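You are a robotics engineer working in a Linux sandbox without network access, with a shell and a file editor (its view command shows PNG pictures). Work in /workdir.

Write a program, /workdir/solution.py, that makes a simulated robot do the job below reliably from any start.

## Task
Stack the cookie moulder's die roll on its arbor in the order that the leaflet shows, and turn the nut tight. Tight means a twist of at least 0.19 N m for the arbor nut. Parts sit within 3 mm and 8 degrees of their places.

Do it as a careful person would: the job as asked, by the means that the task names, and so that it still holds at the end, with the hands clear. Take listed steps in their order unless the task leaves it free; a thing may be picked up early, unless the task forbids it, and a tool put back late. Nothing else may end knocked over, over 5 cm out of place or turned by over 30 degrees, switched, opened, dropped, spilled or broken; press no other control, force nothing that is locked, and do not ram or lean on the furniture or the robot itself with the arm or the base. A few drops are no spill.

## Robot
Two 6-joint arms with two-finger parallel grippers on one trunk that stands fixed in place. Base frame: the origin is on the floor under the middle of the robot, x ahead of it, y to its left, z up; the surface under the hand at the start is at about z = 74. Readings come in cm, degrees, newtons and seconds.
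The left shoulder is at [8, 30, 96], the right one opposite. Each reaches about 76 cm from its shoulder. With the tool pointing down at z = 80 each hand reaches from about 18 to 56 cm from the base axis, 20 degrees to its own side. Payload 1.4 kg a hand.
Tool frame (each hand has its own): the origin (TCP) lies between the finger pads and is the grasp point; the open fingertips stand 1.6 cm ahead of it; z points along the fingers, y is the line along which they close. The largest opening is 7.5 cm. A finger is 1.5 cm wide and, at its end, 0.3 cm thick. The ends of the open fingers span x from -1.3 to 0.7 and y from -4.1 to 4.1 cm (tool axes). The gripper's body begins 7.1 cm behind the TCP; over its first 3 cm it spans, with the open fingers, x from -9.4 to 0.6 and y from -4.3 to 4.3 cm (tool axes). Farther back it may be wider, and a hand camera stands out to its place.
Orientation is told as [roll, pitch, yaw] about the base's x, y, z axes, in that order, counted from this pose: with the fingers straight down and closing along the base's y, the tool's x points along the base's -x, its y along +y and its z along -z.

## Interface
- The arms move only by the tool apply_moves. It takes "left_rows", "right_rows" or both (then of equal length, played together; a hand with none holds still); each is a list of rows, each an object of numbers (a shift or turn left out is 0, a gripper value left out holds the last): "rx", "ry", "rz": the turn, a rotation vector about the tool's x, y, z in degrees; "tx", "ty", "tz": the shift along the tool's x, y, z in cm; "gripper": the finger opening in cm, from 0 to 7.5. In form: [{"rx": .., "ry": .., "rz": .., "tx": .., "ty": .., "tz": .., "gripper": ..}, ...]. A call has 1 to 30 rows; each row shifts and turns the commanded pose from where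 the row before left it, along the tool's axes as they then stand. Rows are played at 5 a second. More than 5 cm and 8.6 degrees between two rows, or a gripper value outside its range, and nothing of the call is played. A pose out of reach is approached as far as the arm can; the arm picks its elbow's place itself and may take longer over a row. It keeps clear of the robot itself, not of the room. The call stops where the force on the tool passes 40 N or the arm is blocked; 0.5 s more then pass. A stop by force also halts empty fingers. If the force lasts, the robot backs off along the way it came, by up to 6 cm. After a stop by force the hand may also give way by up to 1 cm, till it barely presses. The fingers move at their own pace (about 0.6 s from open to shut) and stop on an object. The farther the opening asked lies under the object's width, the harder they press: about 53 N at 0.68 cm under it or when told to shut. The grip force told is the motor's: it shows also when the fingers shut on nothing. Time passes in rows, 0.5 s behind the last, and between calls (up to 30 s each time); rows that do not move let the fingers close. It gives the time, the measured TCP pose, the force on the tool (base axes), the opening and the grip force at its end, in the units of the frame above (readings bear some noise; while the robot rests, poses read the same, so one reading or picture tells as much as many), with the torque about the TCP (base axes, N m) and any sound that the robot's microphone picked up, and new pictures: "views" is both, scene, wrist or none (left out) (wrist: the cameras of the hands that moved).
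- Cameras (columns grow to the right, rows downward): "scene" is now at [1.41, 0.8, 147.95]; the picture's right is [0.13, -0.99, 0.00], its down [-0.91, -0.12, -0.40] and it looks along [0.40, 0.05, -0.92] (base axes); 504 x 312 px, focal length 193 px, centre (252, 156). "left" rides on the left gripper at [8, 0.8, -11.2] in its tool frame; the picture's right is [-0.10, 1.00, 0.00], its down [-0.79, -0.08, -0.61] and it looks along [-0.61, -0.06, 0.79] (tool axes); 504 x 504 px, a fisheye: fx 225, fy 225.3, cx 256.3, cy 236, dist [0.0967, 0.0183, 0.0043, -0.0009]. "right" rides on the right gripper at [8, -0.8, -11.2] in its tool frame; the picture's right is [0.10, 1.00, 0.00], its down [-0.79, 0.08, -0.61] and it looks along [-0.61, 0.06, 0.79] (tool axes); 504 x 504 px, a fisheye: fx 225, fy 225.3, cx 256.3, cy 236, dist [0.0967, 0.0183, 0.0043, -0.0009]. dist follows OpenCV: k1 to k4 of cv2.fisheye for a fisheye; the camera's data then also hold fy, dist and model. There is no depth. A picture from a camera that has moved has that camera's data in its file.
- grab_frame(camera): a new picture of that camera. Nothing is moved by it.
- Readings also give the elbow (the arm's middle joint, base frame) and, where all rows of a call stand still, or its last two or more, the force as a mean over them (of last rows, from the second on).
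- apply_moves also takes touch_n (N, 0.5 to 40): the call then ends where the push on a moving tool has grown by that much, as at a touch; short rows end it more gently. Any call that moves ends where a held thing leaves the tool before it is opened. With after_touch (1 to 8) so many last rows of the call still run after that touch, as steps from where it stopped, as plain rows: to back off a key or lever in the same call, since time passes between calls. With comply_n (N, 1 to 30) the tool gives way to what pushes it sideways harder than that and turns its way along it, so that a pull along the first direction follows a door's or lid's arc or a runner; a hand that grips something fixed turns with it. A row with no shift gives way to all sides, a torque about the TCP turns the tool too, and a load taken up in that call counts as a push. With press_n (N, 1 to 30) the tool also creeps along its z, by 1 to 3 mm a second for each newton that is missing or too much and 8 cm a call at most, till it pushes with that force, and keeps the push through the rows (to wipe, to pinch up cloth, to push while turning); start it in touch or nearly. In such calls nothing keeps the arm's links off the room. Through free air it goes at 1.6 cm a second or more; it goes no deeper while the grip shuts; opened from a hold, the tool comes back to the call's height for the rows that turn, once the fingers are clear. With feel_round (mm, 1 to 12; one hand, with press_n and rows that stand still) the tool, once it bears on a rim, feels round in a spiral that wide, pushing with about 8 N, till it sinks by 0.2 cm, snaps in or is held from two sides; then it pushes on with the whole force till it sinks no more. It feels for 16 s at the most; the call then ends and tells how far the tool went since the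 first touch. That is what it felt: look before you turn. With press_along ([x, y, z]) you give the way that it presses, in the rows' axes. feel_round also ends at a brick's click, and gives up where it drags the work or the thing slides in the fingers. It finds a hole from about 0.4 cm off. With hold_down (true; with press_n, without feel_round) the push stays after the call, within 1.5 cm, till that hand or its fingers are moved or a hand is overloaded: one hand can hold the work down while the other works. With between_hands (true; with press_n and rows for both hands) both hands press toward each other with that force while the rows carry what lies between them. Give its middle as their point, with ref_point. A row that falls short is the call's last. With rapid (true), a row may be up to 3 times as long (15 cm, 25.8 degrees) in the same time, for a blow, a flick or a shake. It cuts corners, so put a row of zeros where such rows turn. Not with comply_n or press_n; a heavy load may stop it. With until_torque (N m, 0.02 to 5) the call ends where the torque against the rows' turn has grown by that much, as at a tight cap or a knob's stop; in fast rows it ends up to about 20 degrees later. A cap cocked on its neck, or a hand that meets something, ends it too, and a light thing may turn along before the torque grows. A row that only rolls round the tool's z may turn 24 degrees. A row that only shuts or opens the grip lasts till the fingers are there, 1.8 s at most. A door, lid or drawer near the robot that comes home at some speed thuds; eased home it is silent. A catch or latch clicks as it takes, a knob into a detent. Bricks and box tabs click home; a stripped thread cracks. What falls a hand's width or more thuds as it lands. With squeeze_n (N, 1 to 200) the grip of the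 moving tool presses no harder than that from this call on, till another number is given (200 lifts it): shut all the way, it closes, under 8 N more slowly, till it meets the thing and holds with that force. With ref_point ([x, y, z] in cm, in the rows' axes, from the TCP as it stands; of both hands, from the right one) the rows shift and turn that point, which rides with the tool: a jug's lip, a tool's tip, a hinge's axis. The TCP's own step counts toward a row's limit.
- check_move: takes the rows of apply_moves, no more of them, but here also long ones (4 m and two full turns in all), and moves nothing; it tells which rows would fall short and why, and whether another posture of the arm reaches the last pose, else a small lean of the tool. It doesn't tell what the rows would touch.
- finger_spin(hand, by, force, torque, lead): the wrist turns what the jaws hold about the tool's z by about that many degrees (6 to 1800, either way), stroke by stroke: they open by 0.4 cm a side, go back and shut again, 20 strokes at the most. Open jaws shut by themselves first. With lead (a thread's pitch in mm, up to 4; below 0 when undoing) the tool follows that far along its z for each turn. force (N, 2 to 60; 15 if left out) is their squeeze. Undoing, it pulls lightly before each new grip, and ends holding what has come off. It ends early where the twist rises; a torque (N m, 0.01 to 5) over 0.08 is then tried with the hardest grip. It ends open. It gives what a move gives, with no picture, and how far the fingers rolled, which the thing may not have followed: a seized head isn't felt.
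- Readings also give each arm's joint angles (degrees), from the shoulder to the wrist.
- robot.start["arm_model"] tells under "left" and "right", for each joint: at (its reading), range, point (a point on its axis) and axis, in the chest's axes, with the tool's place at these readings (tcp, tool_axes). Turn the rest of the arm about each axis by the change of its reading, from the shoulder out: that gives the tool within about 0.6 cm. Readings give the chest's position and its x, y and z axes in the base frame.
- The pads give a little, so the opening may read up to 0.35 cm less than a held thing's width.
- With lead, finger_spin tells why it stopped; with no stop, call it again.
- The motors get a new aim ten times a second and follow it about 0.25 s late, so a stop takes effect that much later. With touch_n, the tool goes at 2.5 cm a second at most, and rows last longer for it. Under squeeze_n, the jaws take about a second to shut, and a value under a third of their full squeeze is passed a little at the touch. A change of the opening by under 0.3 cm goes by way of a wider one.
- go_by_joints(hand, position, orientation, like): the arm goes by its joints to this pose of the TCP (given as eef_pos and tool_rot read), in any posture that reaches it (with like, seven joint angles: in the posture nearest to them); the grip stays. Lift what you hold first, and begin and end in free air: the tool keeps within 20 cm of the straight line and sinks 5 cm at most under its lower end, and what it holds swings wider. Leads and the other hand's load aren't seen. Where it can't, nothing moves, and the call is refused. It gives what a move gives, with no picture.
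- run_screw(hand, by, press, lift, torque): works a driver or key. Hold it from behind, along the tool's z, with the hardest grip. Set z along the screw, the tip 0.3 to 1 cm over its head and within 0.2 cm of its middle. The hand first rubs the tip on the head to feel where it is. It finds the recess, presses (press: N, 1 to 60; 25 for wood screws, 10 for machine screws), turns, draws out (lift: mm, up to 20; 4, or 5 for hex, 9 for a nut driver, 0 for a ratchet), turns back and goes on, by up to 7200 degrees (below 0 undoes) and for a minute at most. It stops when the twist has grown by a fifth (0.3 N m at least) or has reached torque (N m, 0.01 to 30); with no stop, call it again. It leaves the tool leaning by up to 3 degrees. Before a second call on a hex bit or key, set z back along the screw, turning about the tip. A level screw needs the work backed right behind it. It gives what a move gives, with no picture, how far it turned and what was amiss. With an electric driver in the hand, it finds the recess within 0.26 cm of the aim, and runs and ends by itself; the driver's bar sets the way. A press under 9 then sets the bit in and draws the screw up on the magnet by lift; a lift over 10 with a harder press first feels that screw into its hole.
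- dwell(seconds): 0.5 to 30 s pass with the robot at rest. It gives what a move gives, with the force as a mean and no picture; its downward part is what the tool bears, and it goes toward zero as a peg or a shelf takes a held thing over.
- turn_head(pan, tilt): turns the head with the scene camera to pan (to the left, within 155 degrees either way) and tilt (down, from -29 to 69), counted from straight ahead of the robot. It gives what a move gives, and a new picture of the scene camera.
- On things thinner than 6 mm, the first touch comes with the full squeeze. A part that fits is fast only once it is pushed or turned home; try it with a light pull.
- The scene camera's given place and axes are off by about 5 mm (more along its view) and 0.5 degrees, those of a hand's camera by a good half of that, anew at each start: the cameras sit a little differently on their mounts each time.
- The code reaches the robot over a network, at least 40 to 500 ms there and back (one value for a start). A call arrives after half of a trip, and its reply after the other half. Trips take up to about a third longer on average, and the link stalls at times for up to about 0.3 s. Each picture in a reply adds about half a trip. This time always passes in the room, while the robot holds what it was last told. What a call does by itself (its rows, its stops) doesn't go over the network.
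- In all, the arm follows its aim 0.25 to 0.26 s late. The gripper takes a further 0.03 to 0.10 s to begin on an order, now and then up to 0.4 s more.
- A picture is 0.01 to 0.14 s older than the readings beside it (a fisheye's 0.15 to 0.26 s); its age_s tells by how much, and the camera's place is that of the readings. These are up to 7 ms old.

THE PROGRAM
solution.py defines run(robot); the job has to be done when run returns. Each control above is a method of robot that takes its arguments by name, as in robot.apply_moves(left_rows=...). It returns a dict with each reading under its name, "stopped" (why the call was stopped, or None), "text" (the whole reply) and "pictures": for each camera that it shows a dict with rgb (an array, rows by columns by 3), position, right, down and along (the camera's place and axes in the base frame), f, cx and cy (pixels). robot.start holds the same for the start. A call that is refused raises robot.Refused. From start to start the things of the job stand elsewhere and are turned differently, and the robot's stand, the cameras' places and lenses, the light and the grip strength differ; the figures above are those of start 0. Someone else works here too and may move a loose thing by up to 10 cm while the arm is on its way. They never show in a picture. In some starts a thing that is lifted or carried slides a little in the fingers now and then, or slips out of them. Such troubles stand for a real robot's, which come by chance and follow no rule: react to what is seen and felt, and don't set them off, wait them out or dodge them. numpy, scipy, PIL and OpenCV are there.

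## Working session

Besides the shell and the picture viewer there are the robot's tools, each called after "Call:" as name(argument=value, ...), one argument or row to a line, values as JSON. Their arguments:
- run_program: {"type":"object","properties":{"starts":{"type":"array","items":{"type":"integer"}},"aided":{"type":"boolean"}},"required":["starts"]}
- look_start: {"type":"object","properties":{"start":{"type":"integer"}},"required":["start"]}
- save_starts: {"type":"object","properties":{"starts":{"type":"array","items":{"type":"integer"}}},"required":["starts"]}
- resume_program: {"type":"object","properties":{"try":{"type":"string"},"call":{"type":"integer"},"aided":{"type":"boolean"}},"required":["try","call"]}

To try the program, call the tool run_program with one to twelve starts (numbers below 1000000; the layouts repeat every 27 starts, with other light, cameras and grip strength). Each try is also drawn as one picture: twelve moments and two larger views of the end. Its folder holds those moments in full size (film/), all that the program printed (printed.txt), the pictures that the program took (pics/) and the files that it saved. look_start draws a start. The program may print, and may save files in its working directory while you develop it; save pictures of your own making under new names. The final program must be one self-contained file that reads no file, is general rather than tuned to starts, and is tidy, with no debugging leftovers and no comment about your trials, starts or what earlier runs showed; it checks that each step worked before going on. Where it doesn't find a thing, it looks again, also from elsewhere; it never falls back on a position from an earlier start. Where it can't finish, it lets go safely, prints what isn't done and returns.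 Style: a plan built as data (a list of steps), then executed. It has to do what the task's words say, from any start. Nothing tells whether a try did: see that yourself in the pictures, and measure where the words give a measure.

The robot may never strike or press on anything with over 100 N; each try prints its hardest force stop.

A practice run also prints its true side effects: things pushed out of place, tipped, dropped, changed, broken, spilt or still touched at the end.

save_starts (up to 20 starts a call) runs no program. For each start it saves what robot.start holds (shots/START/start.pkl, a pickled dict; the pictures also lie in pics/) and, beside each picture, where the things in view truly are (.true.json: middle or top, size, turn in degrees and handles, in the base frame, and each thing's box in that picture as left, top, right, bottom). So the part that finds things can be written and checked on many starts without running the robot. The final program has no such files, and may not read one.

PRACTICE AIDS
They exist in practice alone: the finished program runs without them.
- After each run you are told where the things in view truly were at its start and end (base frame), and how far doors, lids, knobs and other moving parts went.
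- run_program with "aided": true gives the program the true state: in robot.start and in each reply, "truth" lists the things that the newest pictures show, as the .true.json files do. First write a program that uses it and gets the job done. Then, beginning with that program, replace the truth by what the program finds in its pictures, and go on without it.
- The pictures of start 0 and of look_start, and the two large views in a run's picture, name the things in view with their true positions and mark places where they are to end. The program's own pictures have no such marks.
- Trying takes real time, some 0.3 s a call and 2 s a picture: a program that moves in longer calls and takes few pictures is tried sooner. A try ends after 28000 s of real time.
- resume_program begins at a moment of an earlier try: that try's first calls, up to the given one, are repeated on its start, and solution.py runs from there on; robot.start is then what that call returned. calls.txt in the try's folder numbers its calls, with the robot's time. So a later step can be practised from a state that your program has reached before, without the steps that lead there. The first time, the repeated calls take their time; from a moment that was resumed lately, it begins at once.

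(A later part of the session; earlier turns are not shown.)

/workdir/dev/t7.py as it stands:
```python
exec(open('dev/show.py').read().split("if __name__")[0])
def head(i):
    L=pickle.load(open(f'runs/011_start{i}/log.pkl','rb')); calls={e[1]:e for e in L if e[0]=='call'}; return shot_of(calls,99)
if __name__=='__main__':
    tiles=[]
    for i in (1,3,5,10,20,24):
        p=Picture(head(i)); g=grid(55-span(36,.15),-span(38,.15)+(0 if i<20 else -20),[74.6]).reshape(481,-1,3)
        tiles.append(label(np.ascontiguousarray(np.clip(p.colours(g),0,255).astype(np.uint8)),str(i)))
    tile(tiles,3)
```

```bash
cd /workdir; cat src/70_job.py
```

```text
# ---------------------------------------------------------------- the job's steps

Grasp = namedtuple("Grasp", "cost arm thing azimuth tilt opening")
Stroke = namedtuple("Stroke", "cost arm grip first last")

FINGERTIP = np.array([(0.7, 0, 1.5), (-0.1, 0, 1.6)])
NUT_RESTS = STUD_TOP - 0.7      # the nut's height on the stud before its thread takes
NUT_OPENING = 2 * NUT.radius + 1.5
SQUEEZE = 40                    # N; the fingers slip on the nut before its thread is harmed
AWKWARD = 9.5                   # the cost of a grasp that is too close for comfort
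TIGHT = 0.3                     # N m beyond the joints' friction; the task asks for 0.19


def grasp_pose(part, pose, azimuth, tilt):
    """The tool's pose on a level part: fingers at its rim, leaning `tilt` from the `azimuth` side."""
    facing_way = turn(np.asarray(azimuth, float)[..., None] * Z) @ turn(-tilt * Y) @ FINGERS_DOWN
    depth = min(part.height - max(part.under, 0.2), 2.0)
    pinch = np.array([-0.1, 0, 1.1]) if depth < 1.5 else np.array([-0.3, 0, 0.5])
    lowest = carry(turn(-tilt * Y) @ FINGERS_DOWN, FINGERTIP - pinch)[:, 2].min()
    return shift(pose[:3, 3] + (part.height - depth - lowest) * Z) @ facing_way @ shift(-pinch)


def opening_for(part):
    return min(2 * part.radius + 2.2, OPEN)


def hover_height(part, grip):
    """How high a held part has to be for the hand's camera to see the stud's tip under it."""
    eye = carry(inverse(grip), CAMERA)
    return STUD_TOP + 0.9 + (part.radius + STUD_RADIUS) * eye[2] / (length(eye[:2]) - part.radius)


def longest_run(flags):
    """The slice of the longest stretch of true flags."""
    edges = np.flatnonzero(np.diff(np.r_[0, flags, 0])).reshape(-1, 2)
    return slice(*max(edges, key=np.ptp, default=(0, 0)))


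class Job:
    def __init__(self, robot):
        self.robot, self.bench = robot, None
        self.arms = [Arm(robot, side) for side in SIDES]
        self.order, self.pan = [], 0
        self.spots, self.mistaken, self.failed = [], [], []
        self.surveyed = False

    # -------- getting about

    def travel(self, arm, goal):
        """Take the arm to these joint angles, clear of everything."""
        for margin in (3.0, 2.0, 1.2, 0.4):
            way = self.bench.route(arm, goal, margin)
            if way is not None:
                return arm.sweep(way)
        raise Trouble(f"there is no free way for the {arm.side} arm")

    def park(self, but=None):
        for arm in self.arms:
            if arm is not but and not arm.parked:
                self.travel(arm, PARKED)

    def call_up(self, arm):
        """Make room for this arm, and see that its readings are corrected."""
        self.park(but=arm)
        if not arm.sighted and self.lookout(arm, 0) is not None:
            self.view_arbor(arm, 0)

    def on_arbor(self, grip, height, yaw):
        """The tool's pose that holds a part on the arbor's axis."""
        return self.bench.arbor @ shift(height * Z) @ turn(np.asarray(yaw, float)[..., None] * Z) @ inverse(grip)

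    def held_at(self, arm, grip):
        """The pose in the arbor's frame of what is held with this grip."""
        return inverse(self.bench.arbor) @ arm.tool @ grip

    def arbor_costs(self, arm, part, grip, yaws):
        """How awkward it is to put a part on at each of these yaws."""
        hover, low = (arm.angles_for(self.on_arbor(grip, height, yaws))
                      for height in (hover_height(part, grip), STUD_TOP - 6))
        return 0.02 * np.abs(hover[:, 5]) + 20 / np.maximum(np.minimum(leeway(hover), leeway(low)), 0.1)

    # -------- looking

    def head_view(self, pan):
        return Picture(self.robot.turn_head(pan=pan, tilt=62)["pictures"]["scene"])

    def sight_arbor(self, arm, picture):
        """Correct the arm's readings, and the picture's pose, by where the picture shows the arbor."""
        for rough in ((False, True) if arm.sighted else (True,)):
            fit = fit_arbor(picture, self.bench.arbor, self.bench.stack, rough)
            if fit.found > 0.55:
                arm.correct(self.bench.arbor @ inverse(fit.pose) @ arm.tool)
                picture.pose = arm.tool @ arm.mount
                return picture
        raise Unseen("the arbor is not to be made out")

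    def sight_load(self, arm, picture):
        """See how the part sits in the fingers."""
        part, grip = arm.load
        fit = fit_held(picture, part, arm.tool, grip)
        if fit.found < 0.5:
            raise Unseen(f"the {part.name} is not to be made out in the hand")
        arm.load = Load(part, inverse(arm.tool) @ fit.pose)
        hide_part(picture, part, fit.pose)

    def sight_loose(self, arm, thing, expected, reach):
        """The pose of a loose part before the hand, sought within `reach` of the expected one."""
        fit = fit_loose(arm.look(), thing.part, expected, reach)
        if fit.found < (0.46 if thing.part is SPACER else 0.57):
            self.mistaken.append(thing)
            self.bench.forget(thing)
            raise Unseen(f"the {thing.part.name} is not where it was")
        return fit.pose

    def lookout(self, arm, aside):
        """Joint angles from which the hand's camera overlooks the arbor, or None."""
        foot = self.bench.arbor[:3, 3]
        facing_way = shift(foot + (STUD_TOP + 5) * Z) @ turn(heading(foot - shoulder(arm.side)) * Z)
        for tilt in (20, 25, 30, 35, 40, 45):
            angles = arm.angles_for(facing_way @ shift([-2, aside, 0]) @ turn(-3 * aside * Z) @ turn(-tilt * Y)
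                                @ FINGERS_DOWN)
            if leeway(angles) > 5 and self.bench.clearance(arm, angles)[0] > 2:
                return angles
        return None

    def view_arbor(self, arm, aside):
        self.travel(arm, self.lookout(arm, aside))
        return self.sight_arbor(arm, arm.look())

    def hand_views(self):
        """Pictures of the arbor and the bench round it from the hands, the nearer hand first."""
        for arm in sorted(self.arms, key=lambda arm: length(arm.tool[:3, 3] - self.bench.arbor[:3, 3])):
            for aside in (0, 12, -12):
                if self.lookout(arm, aside) is not None:
                    self.park(but=arm)
                    with suppress(Unseen):
                        yield self.view_arbor(arm, aside)

    def clear_view(self):
        for arm in self.arms:
            arm.anchor()
            arm.glide(shift(max(BENCH_Z + STUD_TOP + 5 - arm.tool[2, 3], 0) * Z) @ arm.tool, 2.5)
            arm.sweep([arm.angles, PARKED])

    def find_kit(self):
        """Find the arbor and the leaflet behind it, and read the order of the parts."""
        for self.pan in (0, -25, 25, -55, 55):
            picture = self.head_view(self.pan)
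            leaflet = find_leaflet(picture, find_arbor(picture, np.arange(-90, 90, 5)).pose)
            arbor = find_arbor(picture, heading(leaflet.pose[:2, 0]) + span(4, 2))
            rings = read_leaflet(picture, leaflet.pose)
            if arbor.found > 0.65 and leaflet.found > 0.42 and rings:
                self.bench = Bench(arbor.pose, leaflet.pose)
                self.order = [part for _, part in sorted({**PANELS, **rings}.items())]
                return
        raise Trouble("the arbor and its leaflet are not to be found")

    def sure_of(self, part):
        return any(thing.part is part and thing.score > SURE_SCORE for thing in self.bench.loose)

    def survey(self):
        """Find the parts that are still loose; where the next one doesn't show, look from the hands too."""
        wanted = self.order[len(self.bench.stack):]
        sightings = [thing._replace(score=min(thing.score, SURE_SCORE + 0.02)) for thing in self.bench.loose]
        self.park()
        for picture in chain([self.head_view(self.pan)], self.hand_views()):
            for count, part in enumerate(self.bench.stack):
                hide_part(picture, part, self.bench.arbor @ shift(seat(self.bench.stack[:count]) * Z))
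            for thing in find_parts(picture, self.bench):
                misses = sum(other.part is thing.part and apart(thing, other) < 1.5 for other in self.mistaken)
                sightings.append(thing._replace(score=thing.score - 0.2 * misses))
            self.bench.loose = choose_parts(sightings, wanted)
            if self.sure_of(wanted[0]):
                break
        if not any(thing.part is wanted[0] for thing in self.bench.loose):
            raise Trouble(f"the {wanted[0].name} is not to be found")
        self.spots = self.spots or [thing.pose[:2, 3] for thing in self.bench.loose]
        self.surveyed = True

    # -------- picking up and setting down

    def grasps(self, bench, thing, for_arbor=True):
        """The ways to take a loose part, and with `for_arbor` only those in which it can go on the arbor."""
        part, pose, _ = thing
        for arm, tilt in product(self.arms, range(10, 46, 5)):
            azimuths = heading(pose[:3, 3] - shoulder(arm.side)) + span(100, 5)
            tools = grasp_pose(part, pose, azimuths, tilt)
            postures = np.array([arm.angles_for(tools @ shift(-back * Z)) for back in (0, 3.5, 7)])
            rooms = leeway(postures).min(0)
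            costs = 0.1 * abs(tilt - 20) + 0.015 * np.abs(postures[0, :, 5]) + 20 / np.maximum(rooms, 1)
            if for_arbor:
                costs += np.sort(self.arbor_costs(arm, part, inverse(tools[0]) @ pose, span(180, 10)))[5]
            usable = (rooms > 4) & (costs < 15)
            if not usable.any():
                continue
            camera_gap = carry(tools[0], CAMERA_BALL[:3])[2] - CAMERA_BALL[3] - BENCH_Z
            for opening, cramp in ((opening_for(part), 0), (2 * part.radius + 1.2, 1.5)):
                gaps = np.min([bench.clearance(arm, angles[usable], opening, but=thing, floor=0)
                               for angles in postures], 0)
                for azimuth, cost, gap in zip(azimuths[usable], costs[usable], np.minimum(gaps, camera_gap)):
                    if gap > -0.3:
                        yield Grasp(cost + cramp + 6 / np.clip(gap + 0.4, 0.1, 4), arm, thing, azimuth, tilt, opening)

    def best_grasp(self, things, for_arbor):
        """The handiest grasp on one of these things, by an arm that is at work and unlike those that failed."""
        def burden(grasp):
            alike = sum(other.arm is grasp.arm and apart(other.thing, grasp.thing) < 2
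                        and abs(other.azimuth - grasp.azimuth) < 25 for other in self.failed)
            return grasp.cost + 3 * alike + 1.5 * grasp.arm.parked

        return min((grasp for thing in things for grasp in self.grasps(self.bench, thing, for_arbor)),
                   key=burden, default=None)

    def hardship(self, thing):
        """The cost of the best grasp on a loose part by the time its turn has come."""
        turn_of_part = len(self.order) - 1 - self.order[::-1].index(thing.part)
        later = Bench(self.bench.arbor, self.bench.leaflet, self.order[:turn_of_part])
        return min((grasp.cost for grasp in self.grasps(later, thing)), default=np.inf)

    def make_room(self):
        """Move the parts that the growing stack would wall in to where they can be got at."""
        for _ in range(3):
            if not self.surveyed:
                self.survey()
            grasp = self.best_grasp([thing for thing in self.bench.loose if self.hardship(thing) > AWKWARD], False)
            if grasp is None or grasp.cost > self.hardship(grasp.thing) - 3:
                return
            self.set_down(self.pick(grasp))

    def fetch(self, part):
        """Pick a part up for the arbor, first moving it if it lies where that can't be done."""
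        for _ in range(2):
            if not self.surveyed or not self.sure_of(part):
                self.survey()
            things = [thing for thing in self.bench.loose if thing.part is part]
            grasp = self.best_grasp(things, True)
            if grasp:
                return self.pick(grasp)
            grasp = self.best_grasp(things, False)
            if grasp:
                self.set_down(self.pick(grasp))
        raise Trouble(f"neither hand can get at the {part.name}")

    def pick(self, grasp):
        _, arm, thing, azimuth, tilt, opening = grasp
        part, pose, _ = thing
        self.call_up(arm)
        self.failed.append(grasp)
        arm.grip(opening)
        self.travel(arm, arm.angles_for(grasp_pose(part, pose, azimuth, tilt) @ shift(-7 * Z)))
        pose = self.sight_loose(arm, thing, pose, 2.5)
        arm.glide(grasp_pose(part, pose, azimuth, tilt) @ shift(-2.5 * Z), 1.5, free=True)
        pose = self.sight_loose(arm, thing, pose, 0.6)
        goal = grasp_pose(part, pose, azimuth, tilt)
        arm.glide(shift(0.1 * Z) @ goal, 0.7)
        arm.settle(goal, 0.15, 2)
        grip = inverse(arm.tool) @ pose
        grip[1, 3] = 0
        arm.grip(0, squeeze_n=SQUEEZE)
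        if not arm.holds(part):
            raise Trouble(f"the fingers missed the {part.name}")
        arm.load = Load(part, grip)
        self.bench.forget(thing)
        arm.glide(shift(1.5 * Z) @ arm.tool @ shift(-5 * Z), 1.0)
        self.failed.pop()
        return arm

    def set_down(self, arm):
        """Set the held part on a free piece of the bench, one from which it can go on the arbor if there is any."""
        part, grip = arm.load
        ways = []
        for one, other in combinations_with_replacement(self.spots, 2):
            place = standing(*(one + other) / 2)
            tools = place @ turn(span(180, 15)[:, None] * Z) @ inverse(grip)
            low, high = (arm.angles_for(shift(rise * Z) @ tools) for rise in (0, 5))
            gaps = self.bench.clearance(arm, low, opening_for(part), arm.load, floor=0)
            rooms = np.minimum(np.minimum(leeway(low), leeway(high)) / 6, gaps)
            if rooms.max() > 1:
                ways.append((12 / rooms.max(), Loose(part, place), tools[np.argmax(rooms)]))
        if not ways:
            raise Trouble(f"there is no room to set the {part.name} down")
        ways = sorted(ways, key=lambda way: way[0])[:12]
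        tool = min(ways, key=lambda way: way[0] + min(self.hardship(way[1]), 99))[2]
        self.travel(arm, arm.angles_for(shift(5 * Z) @ tool))
        arm.glide(shift(-0.3 * Z) @ tool, 0.5)
        self.bench.loose.append(Loose(part, arm.tool @ grip, LEAST_SCORE + 0.2))
        arm.load, self.surveyed = None, False
        arm.grip(opening_for(part))
        arm.glide(shift(5 * Z) @ tool, 1.5)

    # -------- putting parts on

    def hover(self, arm):
        """Bring the held part over the stud, and tell the yaw at which it is to go on."""
        part = arm.load.part
        yaws = np.arange(30, 360, 60) if part.hexed else span(180, 5)
        yaw = yaws[np.argmin(self.arbor_costs(arm, part, arm.load.grip, yaws))]
        for aside in (0, 3.5, -3.5):
            def goal():
                return self.on_arbor(arm.load.grip, hover_height(*arm.load), yaw) @ shift(aside * Y)

            with suppress(Unseen):
                for _ in range(3):
                    self.travel(arm, arm.checked(goal()))
                    picture = arm.look()
                    self.sight_load(arm, picture)
                    self.sight_arbor(arm, picture)
                    if length((goal() - arm.tool)[:3, 3]) < 0.9 and lean(self.held_at(arm, arm.load.grip)) < 2.5:
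                        return yaw
        raise Trouble(f"the {part.name} cannot be lined up with the stud")

    def slide_on(self, arm):
        """Lead the held part down the shaft as far as the hand can go, and let it slide home."""
        yaw = self.hover(arm)
        part, grip = arm.load
        arm.glide(self.on_arbor(grip, STUD_TOP + 0.6, yaw), 0.6, free=True)
        arm.settle(self.on_arbor(grip, STUD_TOP + 0.4, yaw), 0.12, 4)
        heights, tip = np.arange(STUD_TOP, 0, -0.1), carry(self.bench.arbor, STUD_TOP * Z)
        clear = [carry(inverse(self.on_arbor(grip, height, yaw)), tip)[2] > -6.1 for height in heights]
        lowest = max(heights[clear].min(), seat(self.bench.stack) + 0.1)
        for height in np.linspace(STUD_TOP, lowest, math.ceil((STUD_TOP - lowest) / 1.4) + 1)[1:]:
            for twist in (0, 3, -3, 7, -7, 12, -12, 20, -20, 30, -30):
                arm.glide(self.on_arbor(grip, height, yaw + twist), 0.45)
                if self.held_at(arm, grip)[2, 3] < height + 0.6:
                    yaw += twist
                    break
            else:
                raise Trouble(f"the {part.name} sticks on the arbor")
        self.leave_on(arm)
        arm.grip(opening_for(part))
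        arm.glide(self.on_arbor(grip, hover_height(part, grip), yaw), 1.5)

    def start_nut(self, arm):
        """Set the nut on the stud and turn it till its thread has taken."""
        yaw = self.hover(arm)
        grip = arm.load.grip
        arm.glide(self.on_arbor(grip, STUD_TOP + 0.6, yaw), 0.5, free=True)
        arm.settle(self.on_arbor(grip, STUD_TOP + 0.4, yaw), 0.07, 8)
        for aside in 0.2 * np.array([0 * X, 0 * X, X, Y, -X, -Y]):
            arm.glide(shift(aside) @ self.on_arbor(grip, NUT_RESTS - 0.2, yaw), 0.2)
            if self.held_at(arm, grip)[2, 3] < NUT_RESTS + 0.3:
                break
        else:
            raise Trouble("the nut does not go onto the stud")
        self.leave_on(arm)
        path = arm.angles_for(self.on_arbor(grip, NUT_RESTS - 0.1, yaw - np.arange(0, 91, 7.5)))
        path = path[:max(np.cumprod(leeway(path) > 3).sum(), 1)]
        arm.follow(path)
        arm.grip(opening_for(NUT))
        arm.follow(path[::-1])
        arm.glide(self.on_arbor(grip, hover_height(NUT, grip), yaw))

    def leave_on(self, arm):
        self.bench.stack.append(arm.load.part)
        arm.load = None

    def stacked_height(self, arm=None):
        """How high on the arbor its last part is seen, first by this arm from where it is; None if nowhere."""
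        pictures = self.hand_views()
        if arm:
            with suppress(Unseen):
                pictures = chain([self.sight_arbor(arm, arm.look())], pictures)
        for picture in islice(pictures, 3):
            fit = fit_stacked(picture, self.bench.arbor, self.bench.stack)
            if fit.found > 0.55:
                return (inverse(self.bench.arbor) @ fit.pose)[2, 3]
        return None

    def put_on(self, panel_number):
        """Put the part of one of the leaflet's panels on the arbor, and see that it is there."""
        stack, below = self.bench.stack, self.order[:panel_number - 2]
        part, arm = self.order[len(below)], None
        if len(stack) == len(below):
            arm = next((arm for arm in self.arms if arm.load), None) or self.fetch(part)
            (self.start_nut if part is NUT else self.slide_on)(arm)
        height = self.stacked_height(arm)
        if height is None:
            stack.pop()
            raise Trouble(f"the {part.name} is not on the arbor")
        if height > (NUT_RESTS if part is NUT else seat(below)) + 0.45:
            raise Trouble(f"the {part.name} has not gone home")

    # -------- turning the nut

    def strokes(self, height):
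        """The ways to turn the nut: with which arm and grip, and between which yaws."""
        yaws = np.arange(270, -270, -7.5)
        for arm, tilt in product(self.arms, range(10, 46, 5)):
            grip = inverse(grasp_pose(NUT, np.eye(4), 0, tilt))
            low, high = (arm.angles_for(self.on_arbor(grip, height + rise, yaws)) for rise in (-1, 3))
            room = np.minimum(leeway(low), leeway(high))
            free = longest_run((room > 4) & (self.bench.clearance(arm, low) > 0.3))
            spare = max(free.stop - free.start - 24, 0)
            chosen = yaws[free][spare // 2:][:24]
            if len(chosen) > 5:
                yield Stroke(0.1 * abs(tilt - 15) + 240 / len(chosen) + 20 / room[free].max(), arm, grip, *chosen[[0, -1]])

    def swing(self, stroke, height, yaw, **options):
        """Turn the hand about the arbor to this yaw."""
        _, arm, grip, first, last = stroke
        middle = (first + last) / 2
        now = middle + wrap(heading(self.held_at(arm, grip)[:2, 0]) - middle)
        yaws = np.linspace(now, yaw, int(abs(yaw - now) / 7.8) + 2)[1:]
        arm.follow(arm.checked(self.on_arbor(grip, height, yaws)), **options)

    def tighten(self):
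        """Turn the nut down stroke by stroke till it is tight, and see that it sits on the collar."""
        home, height = seat(self.bench.stack[:-1]), self.stacked_height()
        stroke = min(self.strokes(height or home), key=lambda stroke: stroke.cost, default=None)
        if height is None or stroke is None:
            raise Trouble("the nut is out of sight or reach")
        _, arm, grip, first, last = stroke
        middle = (first + last) / 2
        self.call_up(arm)
        arm.grip(NUT_OPENING)
        self.travel(arm, arm.checked(self.on_arbor(grip, height + 3, middle)))
        self.sight_arbor(arm, arm.look())
        arm.glide(self.on_arbor(grip, height + 0.1, middle), 0.6, free=True)
        arm.settle(self.on_arbor(grip, height, middle), 0.12, 4)
        for _ in range(int(11 * 360 / (first - last))):
            self.swing(stroke, height, first, free=True, opening=NUT_OPENING)
            height = max(height - PITCH * (first - last) / 360, home)
            try:
                self.swing(stroke, height, last, opening=0, squeeze_n=SQUEEZE, until_torque=0.25)
                may_be_tight = height == home
            except Stopped:
                may_be_tight = True
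            if not arm.holds(NUT):
                raise Trouble("the fingers missed the nut")
            if may_be_tight and all(self.nut_twist(stroke, height) > TIGHT for _ in range(2)):
                break
        else:
            raise Trouble("the nut does not come tight")
        arm.grip(NUT_OPENING)
        arm.glide(self.on_arbor(grip, height + 3, middle))
        height = self.stacked_height(arm)
        if height is None or height > home + 0.3:
            raise Trouble("the nut does not sit on the collar")

    def nut_twist(self, stroke, height):
        """The most that the nut resists some short turns, beyond the twist of such a turn with open fingers."""
        arm, middle, twists = stroke.arm, (stroke.first + stroke.last) / 2, []
        self.swing(stroke, height, middle + 18, free=True, opening=NUT_OPENING)
        self.swing(stroke, height, middle + 12)
        idle = arm.torque[2]
        arm.grip(0, squeeze_n=SQUEEZE)
        for ahead in (6, 0, -6, -12):
            self.swing(stroke, height, middle + ahead)
            twists.append(arm.torque[2] - idle)
        return max(twists)

    # -------- when a step goes wrong

    def recover(self, keep_hold):
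        """Free the hand that was at work, keeping a held part only if `keep_hold`, and look anew."""
        self.surveyed = False
        for arm in self.arms:
            if arm.parked and not arm.load:
                continue
            arm.anchor()
            if arm.load:
                place = self.held_at(arm, arm.load.grip)[:3, 3]
                over_arbor = length(place[:2]) < 3
                if arm.holds(arm.load.part):
                    if over_arbor:
                        arm.glide(shift(max(STUD_TOP + 1.5 - place[2], 0) * Z) @ arm.tool, 0.7)
                    if not keep_hold:
                        self.set_down(arm)
                    continue
                if over_arbor:
                    self.leave_on(arm)
                arm.load = None
            arm.grip(max(arm.opening + 1.5, NUT_OPENING))


# ---------------------------------------------------------------- the plan

Step = namedtuple("Step", "name action arguments", defaults=[()])

PLAN = [Step("take the hands out of the head's view", Job.clear_view),
        Step("find the arbor and read the leaflet", Job.find_kit),
        Step("find the loose parts", Job.survey),
        Step("free the parts that the stack would wall in", Job.make_room),
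        *(Step(f"put on the part of panel {number}", Job.put_on, (number,)) for number in range(2, 11)),
        Step("turn the nut tight", Job.tighten),
        Step("take the hands clear", Job.park)]
TRIES = 6


def run(robot):
    job = Job(robot)
    for done, step in enumerate(PLAN):
        for attempt in range(TRIES):
            try:
                if attempt:
                    job.recover(keep_hold=attempt % 2 == 1)
                step.action(job, *step.arguments)
                break
            except (Trouble, robot.Refused) as trouble:
                print(f"{step.name}: {trouble}")
        else:
            with suppress(Trouble, robot.Refused):
                job.recover(keep_hold=False)
                job.park()
            print("Not done:", "; ".join(step.name for step in PLAN[done:]))
            return
    print("The die roll is stacked and its nut is tight.")
```

```bash
cd /workdir; cat dev/lg.py; cat dev/t9.py 2>/dev/null | head -50; ls runs/016_start128 | head -20; ls runs/016_start128/pics | head -30; head -40 runs/016_start128/trace.txt; ls shots | wc -l; ls runs
```

```text
exec(open('dev/show.py').read().split("if __name"+"__")[0])
def load2(name):
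    L=pickle.load(open(f'runs/{name}/log.pkl','rb')); return L,{e[1]:e for e in L if e[0]=='call'}
def arbor_entries(L):
    seen=set(); return [e for e in L if e[0]=='arbor' and not (e[1] in seen or seen.add(e[1]))]
exec(open('dev/t7.py').read().split("if __name__=='__main__':\n    tiles")[0])
ALL=[GEAR,SPACER,SPACER,SPACER,BLUE,WHITE,GREEN,COLLAR,NUT]; out={}
sets=[('h',i,head(i)) for i in (1,2,3,4,5,6,7,8,9,10,20,24)]+[('s',i,pickle.load(open(f'shots/{i}/start.pkl','rb'))['pictures']['scene']) for i in list(range(29))+[54] if i not in (5,13,20,24)]
for tag,i,shot in sets:
    p=Picture(shot); a=find_arbor(p,np.arange(-90,90,5)); lf=find_leaflet(p,a.pose); a=find_arbor(p,heading(lf.pose[:2,0])+span(4,2)); b=Bench(a.pose,lf.pose)
    rings=read_leaflet(p,lf.pose); C=sorted(find_parts(p,b),key=lambda c:-c.score); ch=[c.thing for c in choose_parts(C,ALL)]; tr=[t for t in truth(i) if t['name'] in PARTS]
    good=lambda part,pose:any(t['name']==part.name and length(pose[:2,3]-t['centre'][:2])<2.2 for t in tr)
    bad=[(c.part.name[:6],c.pose[:2,3].round()) for c in ch if not good(*c)]
    sc=[s for s,t in C if any(t is c for c in ch)]
    junk=[(round(float(s),2),t.part.name[:6],t.pose[:2,3].round()) for s,t in C if all(length(t.pose[:2,3]-u['centre'][:2])>3.5 for u in tr)]
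    miss=[t['name'][:6] for t in tr if not any(c.part.name==t['name'] and length(c.pose[:2,3]-t['centre'][:2])<2.2 for c in ch)]
    rel=inverse(a.pose)@lf.pose
    print(tag,i,'%.0f %.2f'%(heading(a.pose[:2,0]),a.found),'leaf %.0f'%heading(rel[:2,0]),'min %.2f'%min(sc,default=0),'junk',*junk[0],'BAD' if bad else '',*bad,'MISS' if miss else '',*miss)
    out.setdefault(i,(a.pose,lf.pose,[(c.part.name,c.pose) for c in ch if good(*c)]))
pickle.dump(out,open('dev/layouts.pkl','wb'))
calls.txt
film
film.png
log.pkl
pics
printed.txt
solution.py
trace.txt
000_left.json
000_left.png
000_right.json
000_right.png
000_scene.json
000_scene.png
009_scene.json
009_scene.png
010_scene.json
010_scene.png
011_scene.json
011_scene.png
012_scene.json
012_scene.png
013_scene.json
013_scene.png
014_scene.json
014_scene.png
015_scene.json
015_scene.png
016_scene.json
016_scene.png
017_scene.json
017_scene.png
018_scene.json
018_scene.png
019_scene.json
019_scene.png
020_scene.json
020_scene.png
#0 0s STEP 0 take the hands out of the head's view
#2 3s   glide 1 [40.  29.9 98.5] err [ 0.12  0.05 -0.32] [0.  0.3 0. ] F [-7.  -0.5 -3.9] w 7.51
#3 7s   sweep left 2 [ 27.1  44.7 103.8] err [ 0.05 -0.02 -0.04] F [2.  1.2 1.9] w 7.51
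#5 10s   glide 1 [ 39.7 -29.5  98.5] err [-0.12 -0.08 -0.14] [0.1 0.5 0. ] F [-7.3  0.3 -3.4] w 7.51
#6 14s   sweep right 2 [ 27.  -44.8 103.8] err [-0.04 -0.05 -0.03] F [ 1.7 -0.1  2.4] w 7.51
#6 14s STEP 1 find the arbor and read the leaflet
#11 25s PRINT find the arbor and read the leaflet: the arbor and its leaflet are not to be found
#11 25s RECOVER {'keep_hold': True}
#11 25s STEP 1 find the arbor and read the leaflet
#16 38s PRINT find the arbor and read the leaflet: the arbor and its leaflet are not to be found
#16 38s RECOVER {'keep_hold': False}
#16 38s STEP 1 find the arbor and read the leaflet
#17 40s STEP 2 find the loose parts
#18 42s SURVEY white 1.06 [ 55.3 -24.9] space 1.05 [ 33.3 -24.7] space 0.98 [ 29.6 -31.3] arbor 0.97 [ 46.7 -37.7] space 0.95 [ 35.4 -35.1] blue  0.92 [ 67.6 -14.7] drive 0.91 [ 42.3 -20.9] end c 0.90 [ 45.  -10.8] green 0.89 [59.5 -7.2]
#18 42s STEP 3 free the parts that the stack would wall in
#18 42s STEP 4 put on the part of panel 2
#18 42s PICK drive gear [ 42.27 -20.94] right cost 5.43 az -50.98 tilt 30 7.50
#19 48s   sweep right 2 [ 43.1 -28.   98.6] err [0.12 0.07 0.08] F [1.9 0.3 1. ] w 7.51
#20 49s   fit arbor True 0.61 tip d [-0.25 -0.91  0.18] [ 0.6 -0.7 -2. ]
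#20 49s   corr right [ 1.3  0.6 -0.1  0.2  0.3 -0.9] [0.4 0.2 0.2]
#21 51s   grip 7.50 7.51 0.10 F [-1.8 -0.4 -0.7]
#23 59s   sweep right 3 [ 39.5 -17.7  81.9] err [-0.22 -0.02  0.03] F [1.8 0.  2.4] w 7.51
#24 60s   fit drive gear 0.73 d [-0.38  0.35  0.1 ] [-0.3 -0.5 -3.9]
#25 62s   glide 1 [ 40.7 -19.1  78.1] err [-0.03 -0.13 -0.03] [ 0.2 -0.1 -0. ] F [-0.6  0.5  2.2] w 7.51
#26 63s   fit drive gear 0.74 d [-0.03 -0.15 -0.12] [ 0.1 -0.3 -0.1]
#27 65s   glide 1 [ 41.5 -20.2  75.9] err [-0.07  0.01  0.04] [-0.2 -0.1 -0.1] F [-1.5 -0.2  3.4] w 7.51
#29 67s   settle 2 [ 41.5 -20.2  75.8] err [0.11 0.02 0.02] [-0.  -0.3  0. ] F [0.  1.1 0.6] w 7.51
#30 69s   grip 0.00 5.66 32.60 F [0.3 1.1 2.6]
#31 71s   glide 1 [ 40.  -18.3  81.7] err [-0.24 -0.03 -0.32] [-0.3  0.9  0.1] F [ 1.4 -0.2 -2.1] w 5.66
#32 75s   sweep right 3 [ 44.2 -27.8  98.3] err [-0.19  0.08 -0.41] F [6.4 1.2 1.3] w 5.66
#33 76s   fit drive gear 0.75 d [-0.1   0.   -0.03] [ 0.2 -0.   0.4]
#33 76s   fit arbor False 0.72 tip d [ 0.1  -0.14  0.03] [ 0.2 -0.3 -0.5]
#33 76s   corr right [ 1.5  0.7 -0.1  0.4  0.3 -1.2] [0.4 0.3 0.2]
#34 79s   glide 1 [ 44.5 -27.9  96. ] err [-0.18  0.01  0.08] [-0.1  0.2 -0.1] F [-0.3  0.4  1.5] w 5.66
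#36 81s   settle 2 [ 44.5 -27.9  95.8] err [-0.01 -0.02 -0.08] [ 0.1  0.2 -0.2] F [2.7 0.8 2. ] w 5.66
#37 82s   glide 1 [ 44.5 -27.9  94.1] err [-0.03 -0.04 -0.03] [-0.   0.1  0. ] F [0.  0.  0.6] w 5.66
#38 84s   glide 1 [ 44.5 -27.9  92.8] err [-0.04  0.16  0.16] [0.1 0.1 0.2] F [-0.9  0.6  2.7] w 5.66
#39 85s   glide 1 [ 44.5 -27.9  91.5] err [-0.13 -0.07 -0.04] [-0.   0.1  0. ] F [-1.   1.4  1.4] w 5.66
#40 86s   glide 1 [ 44.5 -27.9  90.2] err [-0.13  0.16  0.06] [0.1 0.3 0.1] F [0.1 0.  0.7] w 5.66
#41 88s   glide 1 [ 44.5 -27.9  88.9] err [-0.14 -0.06  0.01] [-0.1  0.4  0.1] F [-0.6  0.6  2.1] w 5.66
30
003_start5
004_start0
005_start0
006_start0
007_start0
008_start0
009_start0
009_start27
010_start0
011_start1
011_start10
011_start2
011_start20
011_start24
011_start3
011_start4
011_start5
011_start6
011_start7
011_start8
011_start9
012_start0
012_start24
012_start5
012_start6
013_start0
014_start16
014_start24
014_start5
014_start6
015_start0
016_start109
016_start112
016_start119
016_start121
016_start125
016_start128
016_start129
016_start134
```

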